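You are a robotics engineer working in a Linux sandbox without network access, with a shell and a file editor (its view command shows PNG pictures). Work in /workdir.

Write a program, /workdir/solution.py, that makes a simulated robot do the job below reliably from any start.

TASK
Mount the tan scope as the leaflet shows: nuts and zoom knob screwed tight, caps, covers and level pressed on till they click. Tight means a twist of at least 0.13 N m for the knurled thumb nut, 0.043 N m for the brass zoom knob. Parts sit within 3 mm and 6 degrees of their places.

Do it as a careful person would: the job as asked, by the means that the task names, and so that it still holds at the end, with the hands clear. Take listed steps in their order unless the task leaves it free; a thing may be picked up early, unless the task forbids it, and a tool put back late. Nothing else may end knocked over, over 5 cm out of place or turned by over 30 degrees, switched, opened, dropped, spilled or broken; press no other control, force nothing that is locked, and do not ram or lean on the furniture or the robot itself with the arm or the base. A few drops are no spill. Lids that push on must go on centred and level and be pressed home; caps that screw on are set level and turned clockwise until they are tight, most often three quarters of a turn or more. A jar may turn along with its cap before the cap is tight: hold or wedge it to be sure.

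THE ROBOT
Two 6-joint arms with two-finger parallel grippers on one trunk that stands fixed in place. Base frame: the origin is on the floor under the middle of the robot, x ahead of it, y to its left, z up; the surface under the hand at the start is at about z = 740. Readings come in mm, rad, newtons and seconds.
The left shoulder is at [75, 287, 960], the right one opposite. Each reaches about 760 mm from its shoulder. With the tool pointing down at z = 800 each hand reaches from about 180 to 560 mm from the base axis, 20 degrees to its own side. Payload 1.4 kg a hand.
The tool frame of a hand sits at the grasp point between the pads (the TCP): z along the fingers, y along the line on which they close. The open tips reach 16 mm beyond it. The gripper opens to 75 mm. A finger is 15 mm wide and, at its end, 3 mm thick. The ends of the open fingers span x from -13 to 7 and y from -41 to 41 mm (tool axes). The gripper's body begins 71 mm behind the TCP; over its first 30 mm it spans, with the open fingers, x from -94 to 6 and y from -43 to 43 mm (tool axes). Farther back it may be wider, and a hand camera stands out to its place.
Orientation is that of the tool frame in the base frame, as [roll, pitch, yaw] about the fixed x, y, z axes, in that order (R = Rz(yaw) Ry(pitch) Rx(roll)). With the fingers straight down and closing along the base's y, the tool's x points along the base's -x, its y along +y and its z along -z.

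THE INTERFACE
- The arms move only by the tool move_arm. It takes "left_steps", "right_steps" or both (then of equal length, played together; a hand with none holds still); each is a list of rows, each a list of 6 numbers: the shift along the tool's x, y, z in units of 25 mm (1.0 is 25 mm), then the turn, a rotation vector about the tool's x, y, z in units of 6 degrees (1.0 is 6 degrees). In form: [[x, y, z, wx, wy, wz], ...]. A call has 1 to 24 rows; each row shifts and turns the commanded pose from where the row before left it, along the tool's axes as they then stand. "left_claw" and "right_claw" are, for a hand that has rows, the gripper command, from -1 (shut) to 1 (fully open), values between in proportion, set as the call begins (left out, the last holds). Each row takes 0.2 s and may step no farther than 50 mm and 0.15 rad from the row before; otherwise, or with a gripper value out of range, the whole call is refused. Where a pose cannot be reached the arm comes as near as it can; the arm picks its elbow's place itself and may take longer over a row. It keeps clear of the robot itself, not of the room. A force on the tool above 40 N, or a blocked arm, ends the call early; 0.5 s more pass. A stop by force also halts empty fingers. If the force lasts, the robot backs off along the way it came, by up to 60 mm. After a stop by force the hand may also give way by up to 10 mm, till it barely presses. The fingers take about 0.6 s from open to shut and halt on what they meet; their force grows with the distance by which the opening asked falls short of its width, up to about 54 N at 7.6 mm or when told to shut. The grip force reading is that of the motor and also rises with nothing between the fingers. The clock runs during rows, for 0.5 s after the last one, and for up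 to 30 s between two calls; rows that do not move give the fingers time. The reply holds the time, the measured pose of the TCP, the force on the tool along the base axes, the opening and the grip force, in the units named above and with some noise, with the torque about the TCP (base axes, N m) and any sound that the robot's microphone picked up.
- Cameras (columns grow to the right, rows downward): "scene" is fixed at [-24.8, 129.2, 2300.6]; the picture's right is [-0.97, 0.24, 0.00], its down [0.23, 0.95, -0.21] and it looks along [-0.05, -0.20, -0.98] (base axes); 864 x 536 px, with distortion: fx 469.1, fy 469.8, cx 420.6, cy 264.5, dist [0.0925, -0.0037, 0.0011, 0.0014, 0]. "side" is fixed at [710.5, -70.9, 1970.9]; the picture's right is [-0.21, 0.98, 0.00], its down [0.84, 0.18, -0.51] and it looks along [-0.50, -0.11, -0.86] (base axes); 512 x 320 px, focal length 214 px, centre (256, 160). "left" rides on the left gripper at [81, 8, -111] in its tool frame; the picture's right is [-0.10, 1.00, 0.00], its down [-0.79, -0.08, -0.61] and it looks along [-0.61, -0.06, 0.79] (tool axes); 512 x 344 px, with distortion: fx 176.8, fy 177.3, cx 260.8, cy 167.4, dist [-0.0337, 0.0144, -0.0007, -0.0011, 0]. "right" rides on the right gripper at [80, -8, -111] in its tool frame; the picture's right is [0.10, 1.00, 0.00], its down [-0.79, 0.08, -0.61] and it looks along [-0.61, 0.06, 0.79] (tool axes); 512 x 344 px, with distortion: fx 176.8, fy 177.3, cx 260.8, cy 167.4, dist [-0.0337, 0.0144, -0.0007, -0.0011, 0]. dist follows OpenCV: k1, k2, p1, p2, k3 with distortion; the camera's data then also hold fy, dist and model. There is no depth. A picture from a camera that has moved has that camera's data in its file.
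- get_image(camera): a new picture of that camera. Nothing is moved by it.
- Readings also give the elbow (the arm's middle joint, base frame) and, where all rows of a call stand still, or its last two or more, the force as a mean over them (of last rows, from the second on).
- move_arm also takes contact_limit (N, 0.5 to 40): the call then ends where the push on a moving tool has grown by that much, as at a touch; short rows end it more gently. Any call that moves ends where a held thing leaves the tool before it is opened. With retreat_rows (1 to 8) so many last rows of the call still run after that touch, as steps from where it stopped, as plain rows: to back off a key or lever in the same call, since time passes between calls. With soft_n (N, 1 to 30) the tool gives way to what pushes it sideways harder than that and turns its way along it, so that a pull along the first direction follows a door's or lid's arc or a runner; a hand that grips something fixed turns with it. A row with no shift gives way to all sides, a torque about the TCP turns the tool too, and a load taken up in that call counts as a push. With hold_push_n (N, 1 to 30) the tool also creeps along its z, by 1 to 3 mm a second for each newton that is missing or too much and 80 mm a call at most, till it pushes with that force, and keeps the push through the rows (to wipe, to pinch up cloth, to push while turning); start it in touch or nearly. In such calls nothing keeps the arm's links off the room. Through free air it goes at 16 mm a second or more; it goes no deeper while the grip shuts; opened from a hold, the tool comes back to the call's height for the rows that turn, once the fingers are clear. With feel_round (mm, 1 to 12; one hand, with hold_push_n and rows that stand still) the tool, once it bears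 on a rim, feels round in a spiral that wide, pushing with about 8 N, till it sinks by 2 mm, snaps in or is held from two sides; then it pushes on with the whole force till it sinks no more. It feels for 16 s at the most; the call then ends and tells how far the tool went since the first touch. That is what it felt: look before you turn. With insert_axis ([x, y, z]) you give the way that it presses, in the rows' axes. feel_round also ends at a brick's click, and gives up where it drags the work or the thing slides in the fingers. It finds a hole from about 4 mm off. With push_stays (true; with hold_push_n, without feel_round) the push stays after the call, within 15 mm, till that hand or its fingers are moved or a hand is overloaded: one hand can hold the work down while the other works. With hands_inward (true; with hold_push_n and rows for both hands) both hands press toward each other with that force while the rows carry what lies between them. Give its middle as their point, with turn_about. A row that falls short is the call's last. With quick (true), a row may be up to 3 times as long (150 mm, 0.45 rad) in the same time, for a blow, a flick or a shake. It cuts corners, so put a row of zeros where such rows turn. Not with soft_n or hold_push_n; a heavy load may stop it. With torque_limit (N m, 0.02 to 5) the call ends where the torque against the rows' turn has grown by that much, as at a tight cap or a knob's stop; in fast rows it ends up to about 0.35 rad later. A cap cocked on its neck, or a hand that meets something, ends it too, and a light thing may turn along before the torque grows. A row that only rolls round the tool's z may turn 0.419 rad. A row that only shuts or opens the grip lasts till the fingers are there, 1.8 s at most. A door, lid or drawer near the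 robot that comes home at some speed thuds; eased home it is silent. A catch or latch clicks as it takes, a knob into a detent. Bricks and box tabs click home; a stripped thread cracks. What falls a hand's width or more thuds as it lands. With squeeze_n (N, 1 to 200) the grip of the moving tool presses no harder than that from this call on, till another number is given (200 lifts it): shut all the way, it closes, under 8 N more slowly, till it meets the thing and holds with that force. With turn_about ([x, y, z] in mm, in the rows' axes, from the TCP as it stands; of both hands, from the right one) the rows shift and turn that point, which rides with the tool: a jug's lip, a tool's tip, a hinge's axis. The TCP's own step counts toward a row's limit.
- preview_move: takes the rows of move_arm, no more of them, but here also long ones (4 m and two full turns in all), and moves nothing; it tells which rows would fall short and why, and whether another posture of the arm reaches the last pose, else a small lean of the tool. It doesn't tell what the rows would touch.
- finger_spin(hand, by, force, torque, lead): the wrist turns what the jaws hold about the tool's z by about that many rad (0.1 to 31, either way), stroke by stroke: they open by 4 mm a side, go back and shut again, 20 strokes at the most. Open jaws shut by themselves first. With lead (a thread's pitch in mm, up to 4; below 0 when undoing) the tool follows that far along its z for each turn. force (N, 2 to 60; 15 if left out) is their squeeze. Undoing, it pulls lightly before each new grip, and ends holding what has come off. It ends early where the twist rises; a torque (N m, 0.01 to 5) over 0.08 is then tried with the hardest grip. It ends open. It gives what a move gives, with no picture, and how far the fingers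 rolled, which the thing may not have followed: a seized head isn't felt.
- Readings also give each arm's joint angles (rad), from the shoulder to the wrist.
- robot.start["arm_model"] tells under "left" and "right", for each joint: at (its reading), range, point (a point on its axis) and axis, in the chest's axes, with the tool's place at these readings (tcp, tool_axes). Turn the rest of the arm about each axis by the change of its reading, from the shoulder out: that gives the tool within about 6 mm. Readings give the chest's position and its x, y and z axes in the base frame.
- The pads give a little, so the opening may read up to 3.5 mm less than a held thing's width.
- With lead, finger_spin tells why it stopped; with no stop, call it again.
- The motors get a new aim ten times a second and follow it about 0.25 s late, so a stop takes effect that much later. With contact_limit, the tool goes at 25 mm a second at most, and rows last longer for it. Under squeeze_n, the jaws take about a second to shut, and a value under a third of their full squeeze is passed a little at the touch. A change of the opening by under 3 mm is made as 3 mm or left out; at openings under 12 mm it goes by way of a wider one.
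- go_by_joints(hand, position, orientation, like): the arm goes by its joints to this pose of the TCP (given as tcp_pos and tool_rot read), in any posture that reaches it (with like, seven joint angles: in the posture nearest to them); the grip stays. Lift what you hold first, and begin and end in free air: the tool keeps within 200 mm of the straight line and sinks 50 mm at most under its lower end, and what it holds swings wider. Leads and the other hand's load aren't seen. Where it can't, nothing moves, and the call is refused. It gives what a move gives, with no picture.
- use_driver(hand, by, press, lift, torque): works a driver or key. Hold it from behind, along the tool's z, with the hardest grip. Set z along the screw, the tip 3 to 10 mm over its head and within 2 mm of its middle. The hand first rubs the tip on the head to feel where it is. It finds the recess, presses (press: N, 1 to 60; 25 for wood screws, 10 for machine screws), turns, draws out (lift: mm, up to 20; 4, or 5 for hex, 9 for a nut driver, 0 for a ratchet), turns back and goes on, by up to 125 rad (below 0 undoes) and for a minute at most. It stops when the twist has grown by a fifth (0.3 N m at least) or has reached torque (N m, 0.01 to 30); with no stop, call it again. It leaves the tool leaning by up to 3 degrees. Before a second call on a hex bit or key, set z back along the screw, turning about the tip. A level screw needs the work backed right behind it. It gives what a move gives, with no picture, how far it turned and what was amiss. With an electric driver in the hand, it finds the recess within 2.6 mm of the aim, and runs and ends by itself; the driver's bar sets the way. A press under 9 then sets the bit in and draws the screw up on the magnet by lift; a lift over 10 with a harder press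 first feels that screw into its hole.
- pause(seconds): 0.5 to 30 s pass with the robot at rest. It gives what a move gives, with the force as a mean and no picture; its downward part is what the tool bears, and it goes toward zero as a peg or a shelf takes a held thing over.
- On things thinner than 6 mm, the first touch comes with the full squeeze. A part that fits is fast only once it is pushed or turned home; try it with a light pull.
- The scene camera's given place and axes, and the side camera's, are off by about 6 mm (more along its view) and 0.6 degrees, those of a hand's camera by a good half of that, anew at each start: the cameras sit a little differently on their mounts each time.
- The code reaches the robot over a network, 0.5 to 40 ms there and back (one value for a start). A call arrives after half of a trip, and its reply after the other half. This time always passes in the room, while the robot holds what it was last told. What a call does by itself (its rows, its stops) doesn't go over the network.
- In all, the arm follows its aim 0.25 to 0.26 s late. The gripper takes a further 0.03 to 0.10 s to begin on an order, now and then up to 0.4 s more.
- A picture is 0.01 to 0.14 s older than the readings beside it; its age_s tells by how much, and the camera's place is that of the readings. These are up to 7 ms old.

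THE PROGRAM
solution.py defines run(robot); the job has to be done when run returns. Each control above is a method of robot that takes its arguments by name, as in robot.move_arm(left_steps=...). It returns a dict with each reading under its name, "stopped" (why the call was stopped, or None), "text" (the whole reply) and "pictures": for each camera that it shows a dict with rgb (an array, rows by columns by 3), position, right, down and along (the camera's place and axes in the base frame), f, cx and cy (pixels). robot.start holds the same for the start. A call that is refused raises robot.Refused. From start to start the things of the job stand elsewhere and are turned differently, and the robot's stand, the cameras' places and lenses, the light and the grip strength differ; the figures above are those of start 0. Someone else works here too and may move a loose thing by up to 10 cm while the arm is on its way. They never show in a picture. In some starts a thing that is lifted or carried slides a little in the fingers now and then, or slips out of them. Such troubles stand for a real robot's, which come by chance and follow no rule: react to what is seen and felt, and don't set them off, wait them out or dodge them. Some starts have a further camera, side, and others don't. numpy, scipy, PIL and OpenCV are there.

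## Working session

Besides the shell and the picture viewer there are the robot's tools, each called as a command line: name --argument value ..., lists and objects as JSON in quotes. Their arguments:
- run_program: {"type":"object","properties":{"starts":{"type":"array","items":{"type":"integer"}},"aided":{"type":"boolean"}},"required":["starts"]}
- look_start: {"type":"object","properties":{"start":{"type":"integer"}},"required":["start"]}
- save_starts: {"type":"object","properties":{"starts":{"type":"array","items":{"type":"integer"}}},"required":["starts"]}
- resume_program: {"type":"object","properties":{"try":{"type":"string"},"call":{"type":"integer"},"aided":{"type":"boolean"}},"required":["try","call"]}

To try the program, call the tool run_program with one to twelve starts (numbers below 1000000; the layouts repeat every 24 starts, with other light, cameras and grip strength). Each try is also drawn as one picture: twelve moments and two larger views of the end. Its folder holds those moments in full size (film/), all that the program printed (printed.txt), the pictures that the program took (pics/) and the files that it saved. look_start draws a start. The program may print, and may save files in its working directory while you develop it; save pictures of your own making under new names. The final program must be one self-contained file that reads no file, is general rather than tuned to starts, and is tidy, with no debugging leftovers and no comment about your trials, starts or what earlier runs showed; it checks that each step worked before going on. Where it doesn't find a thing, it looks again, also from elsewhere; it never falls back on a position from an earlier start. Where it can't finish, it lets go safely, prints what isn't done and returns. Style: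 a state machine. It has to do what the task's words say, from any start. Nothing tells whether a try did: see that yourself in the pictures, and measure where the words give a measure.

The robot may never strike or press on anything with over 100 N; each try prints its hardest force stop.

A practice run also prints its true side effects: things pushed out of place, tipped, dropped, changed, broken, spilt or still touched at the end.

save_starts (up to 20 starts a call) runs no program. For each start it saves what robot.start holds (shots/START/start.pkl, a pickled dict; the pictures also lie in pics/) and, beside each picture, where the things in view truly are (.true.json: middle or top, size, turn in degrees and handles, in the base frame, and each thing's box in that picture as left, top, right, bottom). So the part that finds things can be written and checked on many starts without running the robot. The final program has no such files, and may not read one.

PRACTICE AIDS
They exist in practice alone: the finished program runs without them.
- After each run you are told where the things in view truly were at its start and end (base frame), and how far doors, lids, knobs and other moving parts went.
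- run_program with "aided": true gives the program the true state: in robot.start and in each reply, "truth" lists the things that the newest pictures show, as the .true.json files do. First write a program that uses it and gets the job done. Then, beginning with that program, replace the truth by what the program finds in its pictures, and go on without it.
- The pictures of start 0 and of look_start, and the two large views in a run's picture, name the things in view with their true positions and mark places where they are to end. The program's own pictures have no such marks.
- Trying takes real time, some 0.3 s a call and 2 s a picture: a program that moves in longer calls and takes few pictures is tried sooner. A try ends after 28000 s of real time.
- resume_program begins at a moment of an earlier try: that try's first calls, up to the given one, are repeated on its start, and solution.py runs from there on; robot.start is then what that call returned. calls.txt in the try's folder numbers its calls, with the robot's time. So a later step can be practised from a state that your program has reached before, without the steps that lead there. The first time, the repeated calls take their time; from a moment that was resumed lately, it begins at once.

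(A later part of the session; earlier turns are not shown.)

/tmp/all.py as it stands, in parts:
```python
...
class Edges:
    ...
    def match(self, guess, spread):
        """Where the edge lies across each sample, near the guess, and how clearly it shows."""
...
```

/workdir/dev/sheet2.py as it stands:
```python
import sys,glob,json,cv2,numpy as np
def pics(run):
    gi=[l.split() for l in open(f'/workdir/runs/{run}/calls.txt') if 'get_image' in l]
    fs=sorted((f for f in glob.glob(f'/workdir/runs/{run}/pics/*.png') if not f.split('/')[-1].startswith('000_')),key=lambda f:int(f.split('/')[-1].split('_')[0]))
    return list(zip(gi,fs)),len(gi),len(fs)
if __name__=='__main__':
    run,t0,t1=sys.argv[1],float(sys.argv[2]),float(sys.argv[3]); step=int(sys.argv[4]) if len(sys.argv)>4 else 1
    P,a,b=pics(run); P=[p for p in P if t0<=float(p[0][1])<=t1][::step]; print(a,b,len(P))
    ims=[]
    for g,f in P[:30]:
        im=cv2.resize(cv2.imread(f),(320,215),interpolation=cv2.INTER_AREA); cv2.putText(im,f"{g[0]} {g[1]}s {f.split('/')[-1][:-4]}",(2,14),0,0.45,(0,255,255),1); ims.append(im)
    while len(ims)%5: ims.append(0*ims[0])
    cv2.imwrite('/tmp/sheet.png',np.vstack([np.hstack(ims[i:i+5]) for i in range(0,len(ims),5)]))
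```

```bash
cd /workdir; export OMP_NUM_THREADS=1; awk 'NR>1{d=$2-p} {p=$2} $1>=1130 {if($4=="get_image") printf "\n[%s %d] ", $1,$2; else printf "%.1f ", d}' runs/032_start114/calls.txt | sed 's/0\.[789] /./g' | paste -sd' ' | fold -w 2500; python3 dev/sheet2.py 032_start114 1600 2270 3; grep -h " ! " runs/030_start*/log.txt | grep -v "torque\|twist\|heard: snap'\]$" | cut -c12-170 | sed 's/[0-9]\+//g' | sort | uniq -c | sort -rn | head
```

```text
... [1133 1610] . [1135 1611] .....1.0 ....1.2  [1147 1620] 1.4 1.1 1.4 1.1 1.3 1.2 1.3 1.2 1.3 1.2 1.3 1.2 1.3 1.2 1.3 1.2 1.3 1.4 1.3 1.2 1.3 1.2 1.3 1.2 1.3 1.2 1.3 1.1 1.0 ..... [1182 1660] 1.0  [1184 1661] 1.1  [1186 1662] 1.0 .........1.2  [1198 1672] 1.2 1.1 1.4 1.1 1.4 1.1 1.4 1.1 1.4 1.1 1.4 1.1 1.4 1.1 1.4 1.1 1.4 1.1 1.4 1.1 1.3 1.2 1.3 1.2 1.3 1.4 1.3 1.4 1.1 ...... [1234 1712] 1.0  [1236 1714] 1.0 .. [1240 1716] 1.1 .. [1244 1719] 1.0 ..........1.2  [1257 1728] 1.4 1.2 1.3 1.2 1.3 1.1 1.4 1.1 1.4 1.3 1.4 1.1 1.4 1.1 1.4 1.3 1.4 1.1 1.4 1.1 1.4 1.1 1.4 1.1 1.4 1.4 .....1.2 1.3 1.1 1.1 1.0 1.3  [1295 1772] 3.7 4.4 4.8 4.2  [1300 1790] 2.2  [1302 1792] 1.3 ..1.5 1.4  [1308 1797] 4.3  [1310 1802] 3.6  [1312 1805] 1.5  [1314 1807] 1.4 ...1.0 .1.0 .... [1326 1817] 1.0 . [1329 1819] 1.0 . [1332 1820] 1.0  [1334 1821] 1.0 ...........1.2  [1348 1832] 1.8 1.1 1.2 1.1 1.2 1.1 1.2 1.1 1.2 1.9 1.9 2.0 1.1 .......... [1372 1857] 1.0 . [1375 1859] .. [1378 1861] . [1380 1862] ...........1.0  [1393 1871] 1.8 1.3 1.2 1.1 1.2 1.1 1.2 1.1 1.2 1.9 1.9 2.1 1.3 ........1.0 . [1417 1898] . [1419 1898] 1.0 1.0 .......1.2 . [1431 1908] 1.2 ........ [1441 1915] .. [1444 1917] .. [1447 1919] ... [1451 1921] ...........1.1 1.2  [1465 1932] 1.7 1.4 1.1 1.2 1.1 1.1 1.3 1.1 1.2 1.9 2.0 2.2 1.4 ........1.0 . [1489 1958] 1.0  [1491 1959] 1.0 ..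 [1495 1962] ...........1.1 1.2  [1509 1973] 1.8 1.2 1.1 1.2 1.1 1.2 1.1 1.2 1.1 2.0 1.9 2.0 1.3 ........1.2 .. [1534 2000] .. [1537 2001] 1.0 .....1.1 1.2  [1546 2009] 2.0 1.1 1.2 1.3 1.2 1.1 1.1 1.2 1.1 2.0 1.9 2.2 1.3 ............3.0 3.3 4.2  [1575 2047] 1.6 . [1578 2049] 1.0 .............1.0 1.3  [1595 2063] 3.2  [1597 2066] 1.5 . [1600 2068] 1.3 1.5 1.3  [1604 2072] 2.5  [1606 2075] 3.7  [1608 2078] 1.5  [1610 2080] 1.3 .1.0 .1.0 .1.0 .. [1620 2088] 1.1 ...............1.4 1.0 ..1.2 ............. [1655 2116] 1.0 . [1658 2118] 1.1 ............1.4 1.1 1.0 .1.0 1.1 .......... [1688 2142] 1.0 ...............1.4 ...1.0 ...1.0 .1.4  [1716 2164] 3.3 3.4 5.4 3.5  [1721 2180] 1.9  [1723 2182] 1.4 ...1.5 1.3  [1730 2188] 1.8  [1732 2190] 1.7  [1734 2192] 1.0 .............1.4 1.4  [1751 2206] 4.6  [1753 2210] 1.7  [1755 2212] 1.3 .....1.4  [1763 2218] 3.0  [1765 2221] 4.5 1.0  [1768 2227]  [1769 2227] 1.3 .. [1773 2230]  [1774 2231] 1.2 ............1.5 1.4  [1790 2244]  [1791 2244] 4.4 3.1 3.4  [1795 2255] 3.7 2.8  [1798 2262] 3.3 
280 280 26
     73 ft  ['stops so far: , the hardest at  N']
     62 ight  ['stops so far: , the hardest at  N']
     54 eft  ['stops so far: , the hardest at  N']
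     51 ght  ['stops so far: , the hardest at  N']
      2 ight  ['heard: snap', 'stops so far: , the hardest at  N']
      1 t stopped in row  (left hand): the held thing left the tool; the commanded pose is now the measured one []
      1 ght stopped in row  (right hand): the held thing left the tool; the commanded pose is now the measured one []
      1 ght  ['heard: snap', 'stops so far: , the hardest at  N']
      1 ft stopped in row  (left hand): the force on the tool passed its limit at  N (the readings are from after the  ['stops so far: , the hardest at  N']
      1 ft  ['heard: snap', 'stops so far: , the hardest at  N']
```

View /tmp/sheet.png

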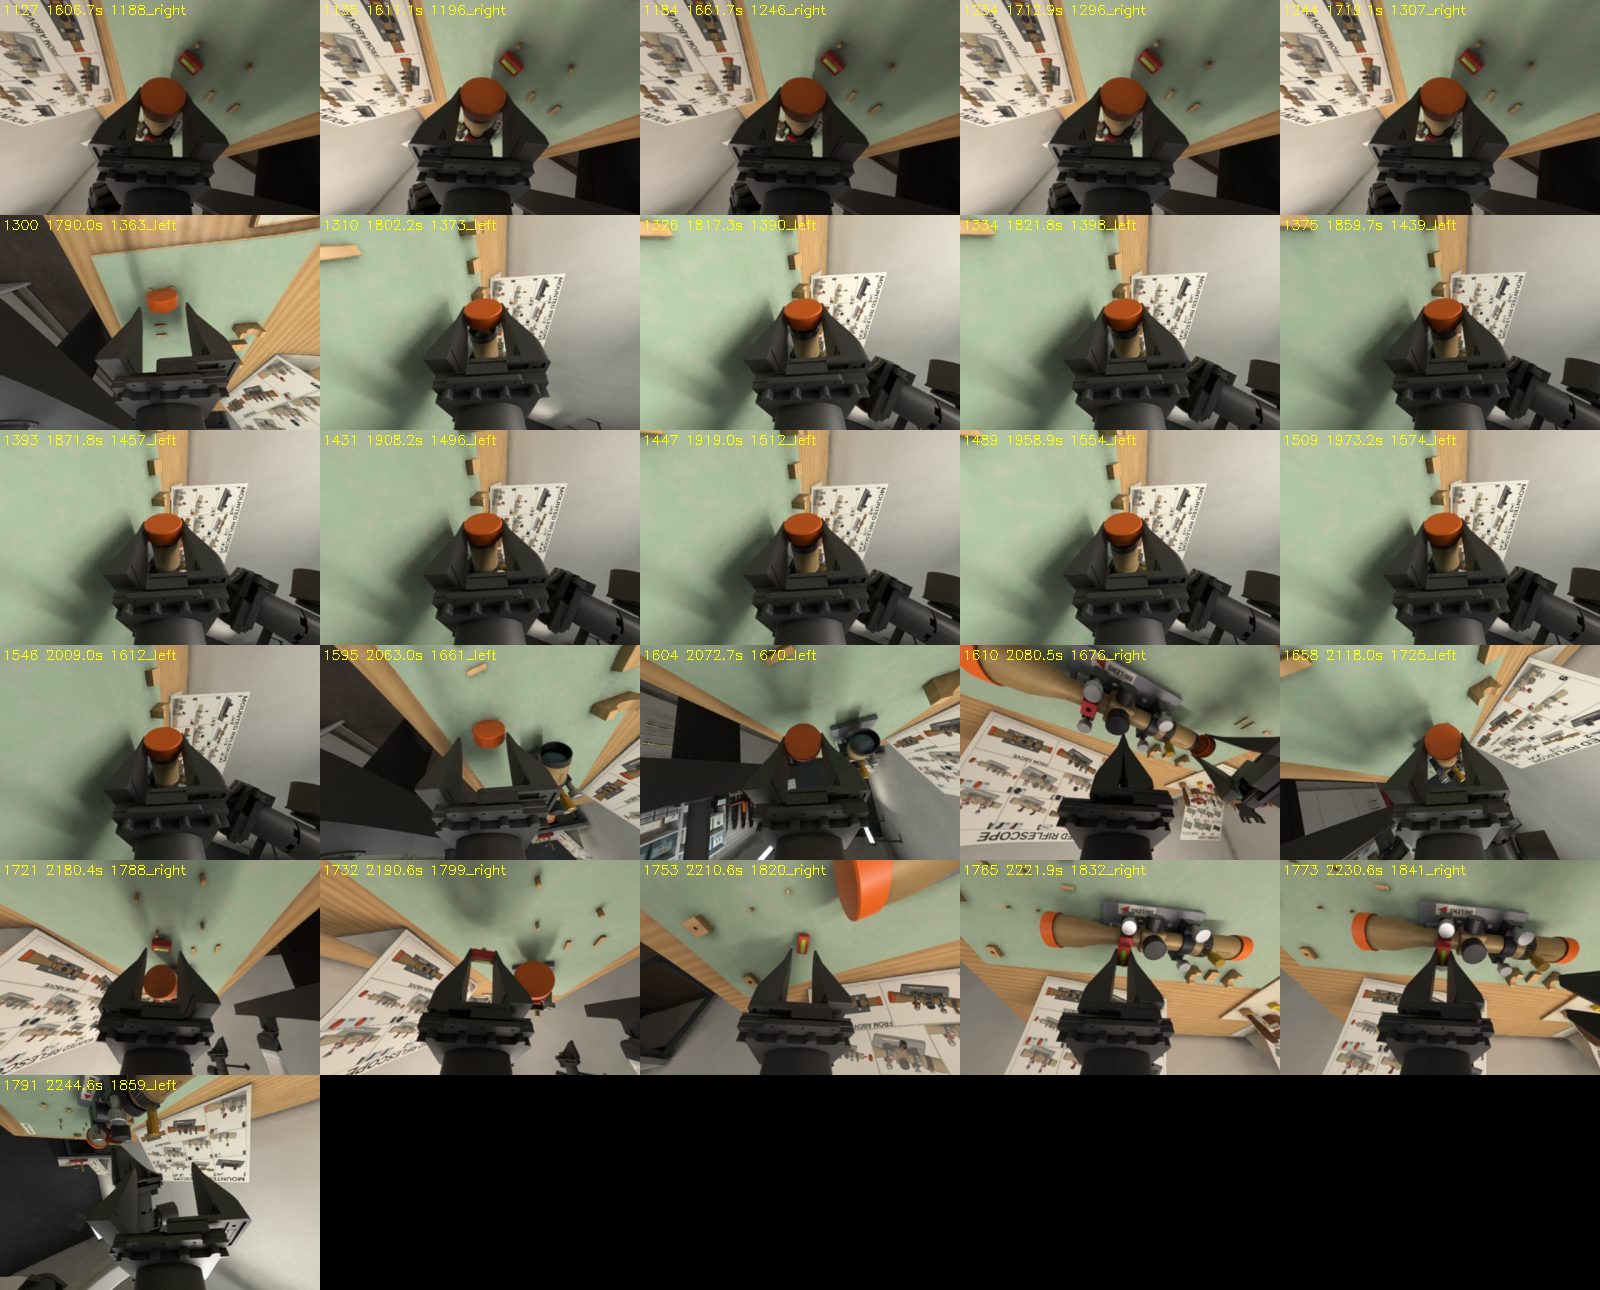

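```bash
cd /workdir; cat > /tmp/clicks.py <<'EOF'
import re,glob,collections
R=collections.defaultdict(list); N=[]
for f in sorted(glob.glob('runs/02[5-9]_start*/log.txt')+glob.glob('runs/03[01]_start*/log.txt')):
    cm=[]; snap=None
    for l in open(f):
        if l.startswith('STATE'): cm=[]; snap=None
        if 'heard: snap' in l and snap is None: snap=len(cm)
        m=re.match(r'\s+cmd (\d+) h (\S+) f (\d+) off \[\s*(\S+)\s+(\S+)\s+(\S+?)\s*\]',l)
        if m: cm.append((int(m[3]),float(m[6]),float(m[4]),float(m[5]),int(m[1])))
        m=re.match(r'\s+ENTER (.*) (True|False)',l)
        if m:
            P=[c for c in cm if c[0]>=7]
            if snap is not None and snap<len(cm): R[m[1]].append((cm[snap][0],P[0][1] if P else None))
            elif P: N.append((f[5:17],m[1],m[2],P[0][4],max(c[0] for c in P),[c[1] for c in P][:9:2],P[0][2:4]))
            cm=[]; snap=None
for k,v in R.items():
    print(k,sorted(collections.Counter(a for a,b in v).items())); print('    first h',sorted(b for a,b in v if b is not None)[-8:], 'hard:',[x for x in v if x[0]>=19])
for n in N: print(*n)
EOF
python3 /tmp/clicks.py | cut -c1-260 | head -70
```

```text
large cap [(0, 22), (7, 11), (10, 9), (13, 2)]
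    first h [-1.1, -1.1, -1.1, -0.8, -0.7, -0.5, -0.3, 0.1] hard: []
small cap [(0, 1), (7, 3), (10, 12), (13, 20), (16, 6), (25, 3), (28, 6)]
    first h [-0.9, -0.8, -0.8, -0.8, -0.7, -0.3, 0.4, 3.3] hard: [(28, -1.7), (28, -2.2), (28, -2.2), (28, -2.1), (25, -2.3), (25, -2.1), (25, -1.9), (28, -1.9), (28, -1.9)]
big cover [(10, 1), (13, 1), (16, 7), (19, 11), (22, 21), (28, 1)]
    first h [-0.0, -0.0, 0.1, 0.2, 0.3, 0.3, 1.0, 1.7] hard: [(19, -1.7), (22, -1.5), (28, -2.1), (19, -1.7), (22, -2.2), (22, -1.0), (22, -0.0), (22, -0.5), (22, -1.3), (22, -1.9), (22, -2.0), (22, -2.7), (19, -1.6), (22, -1.5), (22, -1.4), (22, -1.3), (19, -
small cover [(0, 1), (16, 3), (19, 9), (22, 18), (25, 7), (28, 2)]
    first h [-0.1, 0.1, 0.2, 0.7, 1.3, 3.3, 3.7, 3.8] hard: [(22, -0.8), (19, 3.3), (28, 0.7), (25, -1.7), (22, -0.7), (22, -0.8), (22, -0.4), (19, -0.1), (22, -0.8), (19, -1.0), (22, -1.4), (22, -1.5), (22, -1.0), (25, -1.3), (22, -1.1), (22, 1.3), (22, 0.1),
level [(0, 11), (7, 1), (10, 22), (13, 6)]
    first h [0.6, 0.6, 0.8, 0.8, 0.8, 1.2, 1.4, 1.5] hard: []
027_start21/ level False 1253 31 [3.3, 0.9, -7.0, -9.1, -10.6] (-1.4, -0.5)
027_start21/ level False 1284 25 [1.0, -1.0, -6.5, -10.5, -0.6] (-0.5, -2.2)
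027_start22/ small cap False 1136 25 [-2.3, -3.2, -4.8, -10.9, -4.1] (1.1, 1.7)
030_start105 small cover True 1418 31 [2.3, -0.8, -2.6, -5.9, 0.0] (-0.7, 0.9)
```

```bash
cd /workdir; wc -l src/*; cat src/l_skills.py
```

```text
   116 src/a_geom.py
   229 src/b_mesh.py
   163 src/c_shapes.py
   376 src/d_vision.py
   105 src/e_kinematics.py
   160 src/f_belief.py
   178 src/g_arm.py
   212 src/h_world.py
   272 src/i_search.py
   436 src/j_plan.py
   101 src/k_kit.py
   292 src/l_skills.py
   491 src/m_job.py
  3131 total
# ---------------------------------------------------------------------------
# Working in touch: guiding a part home, holding the work, and screwing a part down
# ---------------------------------------------------------------------------

# Offsets to try, one after the other, when a part lands on the rim of its seat.
SPIRAL = [rot(Z, 137.5 * k)[:2, 0] * 0.8 * math.sqrt(k) for k in range(1, 15)]
NUDGED = spreads((0.5, 0.5, 0), (0, 0, 0.25))


class Descent:
    """Takes the part in a hand straight down to a frame that is fixed to a host; above 'entry' it
    is in free air. The hand keeps to one line, which is drawn anew only by 'aim' and 'stay'."""

    def __init__(self, world, arm, host, frame, up, entry):
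        self.world, self.arm, self.part, self.host, self.entry = world, arm, arm.held, host, entry
        self.rest = inverse(host.pose) @ frame
        self.axes = host.pose[:3, :3].T @ align(Z, up)
        self.eyes, self.twist, self.fast = [arm], 0.0, False
        self.aim(np.zeros(2))

    def aim(self, aside):
        self.line = shifted(self.rest, self.axes[:, :2] @ aside) @ inverse(self.part.local)

    def stay(self):
        self.line, self.twist = inverse(self.host.pose) @ self.arm.tool, 0.0

    def offset_at(self, tool):
        """Where the part is, sideways and up from its rest, for a tool pose in the host's frame."""
        return (apply(tool, self.part.local[:3, 3]) - self.rest[:3, 3]) @ self.axes

    @property
    def offset(self):
        return self.offset_at(inverse(self.host.pose) @ self.arm.tool)

    @property
    def height(self):
        return self.offset[2]

    def tool(self, height):
        twist = self.rest @ pose(rotation=rot(Z, -self.twist)) @ inverse(self.rest)
        return self.host.pose @ twist @ shifted(self.line, self.axes[:, 2] * (height - self.offset_at(self.line)[2]))

    def look(self):
        """Looks with each camera that is at hand."""
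        if not self.arm.grips():
            raise Trouble("the %s slipped out" % self.part.kind)
        views = [self.world.look(arm, [self.host]) for arm in self.eyes]
        if self.world.seems_reversed(self.arm, views[0].picture, self.part):
            self.part.local = self.part.local @ UPSIDE_DOWN
            raise Trouble("the %s is held the wrong way round" % self.part.kind)

    def hover(self, height, aside=np.zeros(2)):
        """Holds the part at a height and looks, till the pictures agree; False if it doesn't get there."""
        self.aim(aside)
        for _ in range(4):
            self.arm.settle(self.tool(height), 1.2)
            self.look()
            self.aim(aside)
            if self.arm.miss(self.tool(height)) < 1.5:
                break
        return self.arm.settle(self.tool(height), 0.6, 5) < 4

    def command(self, height, force=0.0):
        up = self.host.pose[:3, :3] @ self.axes[:, 2]
        self.arm.drive([self.arm.command_for(self.tool(height), -force * up)], step=4)
        if not self.arm.grips():
            raise Trouble("the %s slipped out" % self.part.kind)
        if self.arm.fell_short:
            raise Trouble("the %s arm has no room" % self.arm.side)

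    def slide(self, goal):
        """Moves the part up or down by small steps; False if it is held back."""
        start = self.height
        for target in np.linspace(start, goal, math.ceil(abs(goal - start) / 2.5) + 1)[1:]:
            self.command(target)
            if abs(self.height - target) > 5:
                return False
            if min(self.height, target) > self.entry + 1.5:
                self.arm.trim += 0.5 * twist_between(self.arm.tool, self.tool(target))
        return True

    def push(self, force):
        self.command(max(self.height - 1, -2), force)

    def relax(self):
        """Takes the strain out of the arm, and leaves the part just touching."""
        self.line = shifted(self.line, self.axes[:, :2] @ (self.offset - self.offset_at(self.line))[:2])
        self.command(self.height - 1)
        self.arm.hand.loosen(PLAY)
        self.world.jig.loosen(NUDGED)

    def withdraw(self):
        """Lifts the part straight up from wherever it has got to; False if it doesn't come free."""
        self.stay()
        return self.slide(max(self.entry + 5, self.height + 9)) or self.height > self.entry

    def last_sound(self):
        return (["none"] + re.findall("snap|click|pop", " ".join(self.world.heard)))[-1]

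    def clicked(self):
        return self.last_sound() in ("snap", "click")

    def came_undone(self):
        return self.last_sound() == "pop"

    def press(self):
        """Pushes ever harder, till the part clicks or the work gives way; whether it is home. After
        a click the push stays till the fingers are open, as a hand that eases off may prise the part loose."""
        self.world.jig.loosen(NUDGED)
        for force in range(7, 32, 3):
            self.push(force)
            if self.clicked():
                return True
            if self.height < -3.7 - 0.25 * force:
                break
        for share in (2 / 3, 1 / 3, 0):
            self.push(3 + share * (force - 3))
        return self.clicked() or not self.came_undone() and self.is_fast()

    def screw_in(self, degrees):
        for self.twist in np.linspace(0, degrees, 4)[1:]:
            self.command(self.height - 3)

    def is_fast(self):
        """Whether the part resists a light pull; if it doesn't, it is drawn out."""
        self.fast = not self.slide(self.height + 12)
        if self.fast:
            self.relax()
        return self.fast

    def has_caught(self, step):
        """Draws the part off its seat; whether a thread holds it back."""
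        self.fast = not self.withdraw() and bool(step.thread)
        if self.fast:
            self.relax()
        return self.fast

    def lower(self, step, drop):
        """Lowers the part as far as it goes under a light push."""
        self.slide(drop if step.falls else drop - 7)
        if self.height > step.inside - 2 and not self.clicked():
            self.push(5)
        if not (step.snaps and (self.clicked() or self.height < 3)):
            self.relax()
            self.look()

    def tap_round(self, step):
        """From the rim, taps round in a spiral; whether the part has sunk, or caught on a thread."""
        rim = self.height
        for aside in SPIRAL:
            self.aim(aside)
            self.command(rim + 4.5)
            if step.thread and self.height < rim + 1.2:
                self.stay()
                return True
            self.command(rim - 6)
            if self.height < np.clip(step.inside, rim - 2.7, rim - 1.5):
                return True
        return False

    def enter(self, step, drop):
        """One attempt to put a step's part on; after a miss it is lifted clear again."""
        self.world.heard.clear()
        self.lower(step, drop)
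        play = step.play
        if max(step.inside, step.entry - 5) <= self.height < step.entry + 3 and self.tap_round(step):
            self.lower(step, drop)
            play += 1.7
        inside = drop - 5 < self.height < step.inside and norm(self.offset[:2]) < play
        if step.snaps and (inside or self.clicked() or self.height < 3):
            inside = self.press()
        elif inside and step.twist:
            self.screw_in(step.twist)
            inside = self.is_fast()
        return inside or self.has_caught(step)


class Brace:
    """The free hand's shut fingertips bear down on the work, so that it can neither slide nor tip."""

    def __init__(self, world, arm, tool):
        self.world, self.arm, self.touch = world, arm, inverse(world.jig.pose) @ tool

    def tool(self, height):
        return shifted(self.world.jig.pose @ self.touch, height * Z)

    def bear_down(self):
        arm = self.arm
        for height in (16, 7):
            self.world.look(arm)
            arm.settle(self.tool(height), 1.5, 3)
        for height, force in ((0, 0), (-1, 5), (-1, 10), (-1, 15)):
            arm.drive([arm.command_for(self.tool(height), -force * Z)], step=4)
            off = arm.tool[:3, 3] - self.tool(0)[:3, 3]
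            if abs(off[2]) > 5 + force / 2 or norm(off[:2]) > 10:
                raise Trouble("the %s hand finds no hold on the work" % arm.side)

    def lift(self):
        self.arm.drive([self.arm.command_for(self.tool(height)) for height in (0, 5, BACK_OFF)], step=5)


class Turning:
    """Screws a part down stroke by stroke, with the fingertips round its head."""

    def __init__(self, world, part, host, step):
        self.world, self.part, self.host, self.seat, self.thread = world, part, host, step.seat, step.thread
        self.turned = 360 * (self.thread.loose - np.clip(self.height, 0, self.thread.loose)) / PITCH
        clearance = Clearance(world, [part])
        options = [self.longest_stroke(clearance, arm, lean, depth)
                   for arm in world.arms for lean in (0, 10, -10, 20, -20, 30, -30) for depth in (7.2, 5.5)]
        _, self.arm, self.grip, self.first, self.last = max(options, key=lambda option: option[0])
        if self.first - self.last < 40:
            raise Trouble("no room to turn the %s" % part.kind)
        self.yaw = (self.first + self.last) / 2

    @property
    def height(self):
        return apply(inverse(self.host.pose @ self.seat), self.part.pose[:3, 3])[2]

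    def longest_stroke(self, clearance, arm, lean, depth):
        """A merit, the arm, the grip, and the first and last yaw of a clockwise stroke.
        The fingertips reach 'depth' below the top of the part when it is home."""
        grip = grip_at((0, 0, self.thread.top - depth + 5.7), Y, rot(Y, lean) @ -Z, self.thread.width, 9, play=8)
        tools = self.host.pose @ self.seat @ pose(np.zeros((36, 3)), spun(Z, np.arange(0, 360, 10) * DEG)) @ grip.local
        reach = np.maximum(reach_cost(arm, tools), reach_cost(arm, tools + pose(BACK_OFF * Z) - pose()) / 2)
        usable = (reach < 1.5) & (crowding(arm, tools, grip.opening) < 1.8)
        good = [free and clearance.of_hand(grip.hulls, tool) > 2 for free, tool in zip(usable, tools)]
        count, start = max((len(list(itertools.takewhile(bool, np.roll(good, -start)))), start) for start in range(36))
        spare = max(count - 21, 0) / 2
        merit = min(count, 21) - abs(lean) / 4 + spare / 4 + depth
        return merit, arm, grip, 10 * (start + count - 1 - spare), 10 * (start + spare)

    def tool(self, yaw, above=0.0):
        return self.host.pose @ self.seat @ pose((0, 0, above), rot(Z, yaw)) @ self.grip.local

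    def swing(self, yaw, pace, **options):
        """Rolls the hand about the part, 'pace' degrees a row; False if the twist stopped it."""
        shares = np.linspace(0, 1, min(math.ceil(abs(yaw - self.yaw) / pace) + 2, 24) + 1)[1:]
        yaws = self.yaw + (yaw - self.yaw) * (shares / 2 + (1 - np.cos(np.pi * shares)) / 4)
        arrived = self.arm.drive([self.arm.command_for(self.tool(between)) for between in yaws], **options)
        middle = (self.yaw + yaw) / 2
        self.yaw = middle + twist_between(self.tool(middle), self.arm.tool)[5] / DEG
        if self.arm.fell_short:
            raise Trouble("the %s arm has no room for its stroke" % self.arm.side)
        return arrived

    def look(self):
        self.world.jig.loosen(1.5 * NUDGED)
        self.world.look(self.arm, [self.host])

    def stroke(self, firm, look):
        """Takes a new grip and turns. Gives whether the twist ended it, and how far it went."""
        arm, middle = self.arm, (self.first + self.last) / 2
        start, end = (middle + 20, middle - 20) if firm else (self.first, self.last)
        self.swing(start, 20, quick=True)
        if look:
            self.look()
        if arm.settle(self.tool(start), 1.5, 3) > 5:
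            raise Trouble("the fingers can't get round the %s" % self.part.kind)
        width = arm.fingers(0, squeeze_n=200 if firm else 12)
        if abs(width - self.thread.width + 0.7) > 3:
            self.part.found = width > 4
            raise Trouble("the fingers missed the %s" % self.part.kind)
        self.yaw = start
        if firm:
            stopped = not self.swing(end, 2, torque_limit=self.thread.firm)
        else:
            stopped = not self.swing(end, 15, torque_limit=self.thread.snug, quick=True)
        arm.fingers(self.grip.opening)
        self.turned += start - self.yaw
        self.part.local = self.seat @ pose((0, 0, max(self.thread.loose - PITCH * self.turned / 360, 0)))
        return stopped, start - self.yaw

    def tighten(self):
        """Runs the part down with a light grip, then makes firm strokes till two of them hardly turn it."""
        expected = 360 * self.thread.loose / PITCH
        firm, short_strokes = False, 0
        for count in itertools.count(1):
            stopped, gain = self.stroke(firm, count % 4 == 0 or firm and not short_strokes)
            short_strokes = short_strokes + 1 if firm and stopped and gain < 15 else 0
            if short_strokes == 2:
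                break
            if self.turned > 2.2 * expected or count > 120:
                raise Trouble("the %s doesn't get tight" % self.part.kind)
            firm = stopped or not firm and self.turned > 1.2 * expected
        self.arm.glide(self.tool(self.yaw, BACK_OFF), 8)
        self.part.loosen(spreads((0.3, 0.3, 2), 0.5))
        self.look()
        if self.turned < 0.75 * expected and self.height > 1.5:
            raise Trouble("the %s stopped short of its seat" % self.part.kind)
```

```bash
cd /workdir; cat src/m_job.py
```

```text
# ---------------------------------------------------------------------------
# The job
# ---------------------------------------------------------------------------

# Places in the board's frame to look at.
OVERVIEWS = [(x, y, 0) for y in (230, -230) for x in (-70, 110)]
CLOSE_VIEWS = [(x, y, 0) for y in (-370, -80, 80, 370) for x in (170, 20, -130)]
MOST_TROUBLES = 10


class Job:
    """The state machine: each state is a method that gives the next one."""

    def __init__(self, robot):
        self.robot, self.world = robot, World(robot)
        self.todo, self.mounted = list(STEPS), {}
        self.views, self.found_again, self.cleared, self.layings = [], [], [], []
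        self.arm = self.world.arms[0]
        self.part = self.move = self.descent = self.drop = self.brace = None
        self.troubles = self.inspections = 0

    def run(self):
        state = self.find_board
        while state and self.troubles < MOST_TROUBLES + 6:
            try:
                state = state()
            except (Trouble, self.robot.Refused) as trouble:
                print("Trouble:", trouble)
                self.troubles += 1
                self.arm.mishaps.append(self.arm.tool)
                state = self.recover if self.troubles < MOST_TROUBLES + 3 else self.finish
        for step in self.todo:
            print("Not done:", step.name)

    # Helpers

    @property
    def helper(self):
        return self.world.other(self.arm)

    def host_of(self, step):
        return self.world.jig if step.host == "jig" else self.world.part(step.host)

    def seat_of(self, step):
        """Where a step's part is to go, once its host has been mounted."""
        before = [other for other in self.todo if other.kind == step.host]
        return (self.seat_of(before[0]) if before else self.host_of(step).pose) @ step.seat

    def to_come(self, steps):
        """The shapes and poses that some steps will add to the work."""
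        return [(SHAPES[step.kind], self.seat_of(step)) for step in steps]

    def loose_parts(self):
        return [part for part in self.world.parts if part.found and part not in self.mounted.values()]

    def ways(self, part):
        return [(arm, grip) for arm in self.world.arms for grip in grips_of(part.kind)]

    def sweep(self, arm, tool, opening=None):
        try:
            path = route(self.world, arm, tool, arm.hand.opening if opening is None else opening)
            if len(path) > 1 and not arm.sweep(path, opening=opening):
                raise Trouble("the %s arm was stopped on its way" % arm.side)
        except Trouble:
            if not arm.held or arm.grips():
                arm.mishaps.append(tool)
            raise

    def park(self, arm):
        tool = pose((270, 450 * arm.sign, 1010), hand_axes(20 * arm.sign, 10))
        try:
            if arm.miss(tool) > 50:
                self.sweep(arm, tool)
        except Trouble:
            self.retreat(arm)
            self.sweep(arm, tool)

    def travel(self, arm, tool, opening=None):
        """Parks the other arm and takes this one to a pose."""
        self.arm = arm
        self.park(self.helper)
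        self.sweep(arm, tool, opening)

    def retreat(self, arm):
        """Draws an empty hand back along its fingers, or else upward."""
        ways = [arm.tool @ pose((0, 0, -BACK_OFF)), shifted(arm.tool, BACK_OFF * Z)]
        costs = reach_cost(arm, np.array(ways)) + crowding(arm, np.array(ways), arm.hand.opening)
        arm.glide(ways[int(np.isinf(costs[0]))], 8)

    def dismiss_helper(self):
        if self.brace:
            self.brace.lift()
        self.brace = None
        self.park(self.helper)

    def view_of(self, points, distance, watch=(), across=None):
        """A view of some points, as a list: it is empty where no hand can get there."""
        found = vantage(self.world, self.world.arms, points, distance, watch, across)
        if not found:
            return []
        self.travel(*found, WIDEST)
        return [self.world.look(self.arm, watch)]

    def view_of_place(self, place, distance):
        return self.view_of(apply(self.world.board.pose, [place]) + 10 * Z, distance)

    def sight_of(self, arm, part):
        return unit(apply(part.pose, part.mesh.centre) - arm.camera.pose[:3, 3])

    def grip_tool(self, back):
        take = self.move.take
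        frame = self.part.mesh.nearest_spin(self.part.pose, take.frame)
        return frame @ inverse(take.frame) @ take.tool @ pose((0, 0, -back))

    def held_grip(self):
        """The planned grip, with the part as it really sits in the fingers."""
        grip = self.move.grip
        return Grip(inverse(self.part.local), grip.point, grip.width, play=grip.opening - grip.width)

    def leave_part(self, host, local, spread):
        self.arm.part_with()
        self.descent = None
        self.part.set(host, local, spread)
        self.retreat(self.arm)

    def lose(self, part):
        part.hand_to(self.world.board)
        part.found = False
        self.mounted = {step: other for step, other in self.mounted.items() if other is not part}

    def is_at(self, part, frame):
        return norm(part.pose[:3, 3] - frame[:3, 3]) < 2.4 and part.mesh.turn_between(part.pose, frame) < 5

    # Finding things

    def find_board(self):
        world = self.world
        pictures = [Picture(self.robot.start["pictures"][arm.side]) for arm in world.arms]
        for lean in (0, 15, -15, 0):
            if world.locate_board(pictures):
                for arm, picture in zip(world.arms, pictures):
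                    world.look(arm, picture=picture)
                return self.search
            for arm in world.arms:
                lookout = pose((300, 190 * arm.sign, 1080), hand_axes(0, lean))
                arm.sweep(joint_path([arm.links.joints, arm.joints_for(lookout)]))
            pictures = [arm.picture() for arm in world.arms]
        print("The work board is nowhere to be seen.")
        return None

    def searches(self):
        """Ever more views: of a lost part's place from two sides, of the whole board, and of it from close by."""
        world, views, self.views = self.world, self.views, []
        lost = [part for part in world.missing() if part.parent]
        if len(lost) == 1:
            marks = marks_of(lost[0].mesh, lost[0].pose)
            marks[:, 2] -= max(marks[:, 2].min() - world.board.pose[2, 3] - 10, 0) * (lost[0].kind != "scope")
            views += self.view_of(marks, 230)
            views += self.view_of(marks, 230, across=unit(marks.mean(0) - self.arm.camera.pose[:3, 3]))
            if self.troubles < 3:
                yield views
        views = views[-2:] + [view for place in OVERVIEWS for view in self.view_of_place(place, 280)]
        yield views
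        close = []
        for place in CLOSE_VIEWS:
            close = close[-1:] + self.view_of_place(place, 220)
            yield close + sorted(views, key=lambda view: norm(inverse(view.eye)[:3, 3] - place))[:2]

    def search(self):
        world = self.world
        before = {part: world.on_board(part) for part in world.missing() if part.parent}
        if not any(discover(world, views) for views in self.searches()):
            print("Not found:", ", ".join(part.kind for part in world.missing()))
            self.troubles += 3
        self.found_again = [part for part, local in before.items()
                            if part.found and norm(world.on_board(part)[:3, 3] - local[:3, 3]) < 6]
        return self.choose

    # Planning

    def choose(self):
        if self.troubles >= MOST_TROUBLES:
            return self.finish
        if not self.todo:
            return self.inspect
        step = self.todo[0]
        if step in self.mounted:
            return self.tighten
        if not any(part.kind == step.kind for part in self.loose_parts()):
            return self.search
        plan = step.kind == "scope" and self.plan_clearing() or self.plan_step(step)
        if not plan:
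            return self.dislodge
        self.part, self.move = plan
        return self.approach

    def stops_for(self, part):
        """Free places for a part that the finished work leaves free too."""
        steps = [step for step in self.todo if step.kind in {"scope", "big cover", "small cover"} - {part.kind}]
        to_come = [] if part.kind == "scope" else self.to_come(steps)
        return free_sites(self.world, part, Clearance(self.world, [part], to_come))

    def plan_step(self, step):
        """A part and a move for a step. One that lies awkwardly is first laid down somewhere better."""
        plan, bound = None, 30.0
        parts = [part for part in self.loose_parts() if part.kind == step.kind]
        seats = {part: Seat(Clearance(self.world, [part]), step, self.seat_of(step)) for part in parts}
        for layings, bearable in enumerate((0, 16 if step.kind == "scope" else 9, 29)):
            for part, seat in seats.items():
                if bound > bearable and self.layings.count(part) + layings < 7:
                    source, stops = Source(seat.clearance, part, askew=layings > 0), layings and self.stops_for(part)
                    limit = bound if plan else 30 + 10 * layings
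                    move = plan_moves(self.ways(part), source, seat, limit, stops or (), layings)
                    if move:
                        plan, bound = (part, move), move.cost
        return plan

    def plan_clearing(self):
        """A part and a move for it, if it would be hard to get at when its turn comes."""
        world, scope = self.world, self.world.part("scope")
        for part in self.loose_parts():
            if part is not scope and part not in self.cleared + self.layings:
                own = next(step for step in self.todo if step.kind == part.kind)
                later = Clearance(world, [part, scope], self.to_come(self.todo[:self.todo.index(own)]))
                ways, source = self.ways(part), Source(Clearance(world, [part]), part, askew=True)
                cost = least_cost(ways, Source(later, part, askew=True), 30)
                if cost > 6 and least_cost(ways, source, 30) < cost - 3:
                    move = plan_moves(ways, source, Seat(later, own, self.seat_of(own)), 35, self.stops_for(part), 1)
                    if move:
                        return part, move
                self.cleared.append(part)
        return None

    # Taking a part

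    def dislodge(self):
        """There is no way to take the part that is wanted. If it lies in a corner, a fingertip pushes it out.
        In any case it is looked for anew."""
        world, kind = self.world, self.todo[0].kind
        parts = [part for part in self.loose_parts() if part.kind == kind]
        part = parts[0]
        source = Source(Clearance(world, [part]), part, askew=True)
        shove = kind != "scope" and least_cost(self.ways(part), source, 20) == 20 and plan_shove(world, part)
        if not shove:
            for part in parts:
                part.found = False
            raise Trouble("no way to take the %s to its place" % kind)
        self.troubles += 1
        self.travel(shove.arm, shove.tool(0), shove.opening)
        for stage in (1, 2):
            world.look(self.arm)
            self.arm.glide(shove.tool(stage), 6)
            if self.arm.settle(shove.tool(stage), 1.5, 3) > 5:
                raise Trouble("the fingertip can't get behind the %s" % kind)
        for stage in (4, 5):
            self.arm.glide(shove.tool(stage), 4)
        part.set(world.board, shifted(world.on_board(part), shove.shift), PROPPED)
        part.found = False
        return self.search

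    def approach(self):
        world, part, arm = self.world, self.part, self.move.arm
        planned = world.on_board(part)
        self.travel(arm, self.grip_tool(BACK_OFF), self.move.grip.opening)
        view = world.look(arm, [part])
        there, self.found_again = part in self.found_again or confirm(world, view, part), []
        now = world.on_board(part)
        if there and norm(now[:3, 3] - planned[:3, 3]) < 4 and part.mesh.turn_between(now, planned) < 9:
            return self.grasp
        self.troubles += 0.5
        if there:
            return self.choose
        self.views, part.found = [view], False
        return self.search

    def grasp(self):
        world, part, arm, grip = self.world, self.part, self.arm, self.move.grip
        arm.settle(self.grip_tool(13), 3, 2)
        world.look(arm, [part])
        arm.glide(self.grip_tool(0), 6)
        if arm.miss(self.grip_tool(0)) > 6 or arm.settle(self.grip_tool(0)) > 4:
            part.found = False
            raise Trouble("the fingers can't get round the %s" % part.kind)
        if not -4 < arm.fingers(0, squeeze_n=200) - grip.width < 2.5:
            part.found = False
            raise Trouble("the fingers missed the %s" % part.kind)
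        arm.pick_up(part, grip)
        if not self.draw_off(self.todo[0]):
            return self.release
        arm.glide(shifted(arm.tool, BACK_OFF * Z), 8)
        if not arm.grips():
            raise Trouble("the %s slipped out" % part.kind)
        world.look(arm)
        return self.carry if isinstance(self.move.site, Seat) else self.set_aside

    def draw_off(self, step):
        """A part that has been taken where it sits on its seat is first drawn straight off it;
        False if it is on its thread already."""
        seat, part = self.seat_of(step), self.part
        if (step.snaps or step.thread) and part.kind == step.kind and norm(part.pose[:3, 3] - seat[:3, 3]) < step.entry:
            self.descent = descent = Descent(self.world, self.arm, self.host_of(step), seat, seat[:3, 2], step.entry)
            self.drop = np.clip(descent.height, 0, step.drops[0])
            if descent.has_caught(step):
                return False
            if descent.height < step.entry:
                raise Trouble("the %s is stuck" % step.name)
            self.descent = None
        return True

    def resting_place(self):
        """Where to lay the held part: as planned, or on another free spot, or else as it hangs in the hand."""
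        world, part, move, grip = self.world, self.part, self.move, self.held_grip()
        mounting = isinstance(move.site, Seat)
        stance = not mounting and move.site.stance(self.arm, grip)
        if not stance:
            stances = [site.stance(self.arm, grip) for site in self.stops_for(part)]
            stance = min(filter(None, stances), key=lambda stance: stance.cost, default=None)
        if stance:
            return stance.frame
        frame = (move.take if mounting else move.leave).tool @ part.local
        points = apply(inverse(world.board.pose) @ frame, part.mesh.cloud)
        return shifted(frame, Z * max((world.floors(points) - points[:, 2]).max(), 0))

    def set_aside(self):
        world, part, arm = self.world, self.part, self.arm
        descent = Descent(world, arm, world.board, self.resting_place(), Z, 15 if part.kind == "scope" else 3)
        self.travel(arm, descent.tool(BACK_OFF))
        self.descent = descent
        descent.look()
        descent.hover(descent.entry + 7)
        descent.slide(-8)
        descent.relax()
        arm.fingers(self.move.grip.opening)
        self.leave_part(world.board, descent.rest, LYING)
        self.layings.append(part)
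        view = world.look(arm, [part])
        if confirm(world, view, part):
            return self.choose
        self.views, part.found = [view], False
        return self.search

    # Mounting it

    def carry(self):
        world, arm, step = self.world, self.arm, self.todo[0]
        seat = self.seat_of(step)
        site = Seat(Clearance(world, [self.part]), step, seat)
        stance = site.stance(arm, self.held_grip())
        if not stance:
            if travel_between(self.part.local, inverse(self.move.grip.local)) > 15 or arm.mishaps:
                return self.set_aside
            site, stance = self.move.site, self.move.leave
        self.drop = site.drop_of(stance)
        frame = self.part.mesh.nearest_spin(seat, stance.frame)
        descent = Descent(world, arm, self.host_of(step), frame, seat[:3, 2], step.entry)
        self.travel(arm, descent.tool(step.entry + 15))
        self.descent = descent
        descent.look()
        return self.assist

    def assist(self):
        """The free hand holds the work down where it could slide, and else watches from another side."""
        world, step, helper = self.world, self.todo[0], self.helper
        home = self.descent.tool(self.drop)
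        others = [self.arm.balls_at(tool, self.move.grip.opening) for tool in [home] + self.move.site.passages(home)]
        for _ in range(3):
            try:
                tool = step.braces and brace_pose(world, helper, apply(world.jig.pose, step.braces), others)
                if isinstance(tool, np.ndarray):
                    self.sweep(helper, shifted(tool, BACK_OFF * Z), 0)
                    self.brace = Brace(world, helper, tool)
                    self.brace.bear_down()
                    break
                seated = (self.part.mesh, home @ self.part.local)
                found = vantage(world, [helper], marks_of(*seated), 210, [self.part],
                                self.sight_of(self.arm, self.part), others, [seated])
                if found:
                    self.sweep(*found, WIDEST)
                    self.descent.eyes.append(helper)
                break
            except Trouble as trouble:
                print("Trouble:", trouble)
                helper.mishaps.append(helper.tool)
                self.dismiss_helper()
        return self.insert

    def insert(self):
        step, descent = self.todo[0], self.descent
        for aim in [np.zeros(2)] * 2 + SPIRAL[1:5]:
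            if not descent.hover(step.entry + 5, 0.38 * step.play * aim):
                raise Trouble("the %s can't be brought over its place" % step.name)
            if descent.enter(step, self.drop):
                return self.release
        raise Trouble("the %s doesn't go on" % step.name)

    def release(self):
        """Lets go. A part that hasn't been felt to hold has to be seen in its place."""
        step, part, descent = self.todo[0], self.part, self.descent
        host, local = descent.host, descent.rest @ pose((0, 0, self.drop if step.thread else 0))
        self.arm.fingers(self.move.grip.opening)
        self.leave_part(host, local, spreads(1.5, 2.5))
        views = [self.world.look(arm, [part]) for arm in descent.eyes]
        self.dismiss_helper()
        if step.snaps or descent.fast:
            in_place = not descent.came_undone()
        else:
            if not any(view.fits[part].good for view in views):
                views += self.view_of(marks_of(part.mesh, part.pose), 200, [part])
            in_place = any(view.fits[part].good for view in views) and self.is_at(part, host.pose @ local)
        if not in_place:
            self.views = views[-1:]
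            self.lose(part)
            raise Trouble("the %s doesn't sit right" % step.name)
        self.mounted[step] = part
        if step.kind != "scope":
            part.set(host, local, spreads(0.5, 1))
        return self.tighten if step.thread else self.next_step

    def tighten(self):
        world, step = self.world, self.todo[0]
        self.part = self.mounted[step]
        turning = Turning(world, self.part, self.host_of(step), step)
        arm = turning.arm
        self.travel(arm, turning.tool(turning.yaw, BACK_OFF), turning.grip.opening)
        world.look(arm)
        arm.settle(turning.tool(turning.yaw, 18), 3, 2)
        world.look(arm)
        arm.glide(turning.tool(turning.yaw), 6)
        arm.settle(turning.tool(turning.yaw))
        turning.tighten()
        return self.next_step

    def next_step(self):
        self.todo.pop(0)
        self.troubles = 0
        for arm in self.world.arms:
            arm.mishaps.clear()
        return self.choose

    # Ending, and mending

    def inspect(self):
        """Looks the work over from both ends. A part that has come off is put on again."""
        self.inspections += 1
        views = []
        for end in (1, -1):
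            marks = apply(self.world.jig.pose, [(0, 60 * end, 100), (0, 150 * end, 90)])
            views += self.view_of(marks, 220, list(self.mounted.values()))
        for step, part in list(self.mounted.items()):
            fits = [view.fits[part] for view in views if view.fits[part].amount > 40]
            if step.snaps and fits and max(fit.share for fit in fits) < 0.15:
                self.lose(part)
                self.todo.append(step)
            elif not self.is_at(part, self.seat_of(step)):
                print("Seems out of place:", step.name)
        return self.choose if self.todo and self.inspections < 3 else self.finish

    def recover(self):
        """Gets the hands clear, and goes on from what can be seen and felt."""
        world, arm, descent = self.world, self.arm, self.descent
        self.descent = None
        if arm.held and arm.grips() and (not descent or descent.withdraw()):
            self.dismiss_helper()
            return self.set_aside
        if arm.held:
            # What falls may knock other parts about.
            for part in [part for part in self.loose_parts() if part is arm.held or arm.held.kind == "scope"]:
                self.lose(part)
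            arm.part_with()
        for part in world.missing():
            if part.parent:
                self.lose(part)
        arm.command = arm.links.reading
        arm.fingers(min(arm.hand.opening + 12, WIDEST))
        self.retreat(arm)
        world.look(arm)
        self.dismiss_helper()
        return self.search if world.missing() and self.troubles < MOST_TROUBLES else self.choose

    def finish(self):
        """Sets down whatever is still held, and parks both arms."""
        if self.arm.held:
            self.arm.glide(shifted(self.arm.tool, Z * (TABLE_TOP - self.arm.tool[2, 3])), contact_limit=8)
            self.arm.fingers(self.move.grip.opening)
            self.leave_part(self.world.board, self.world.on_board(self.part), PROPPED)
        self.dismiss_helper()
        self.park(self.arm)


def run(robot):
    Job(robot).run()
```

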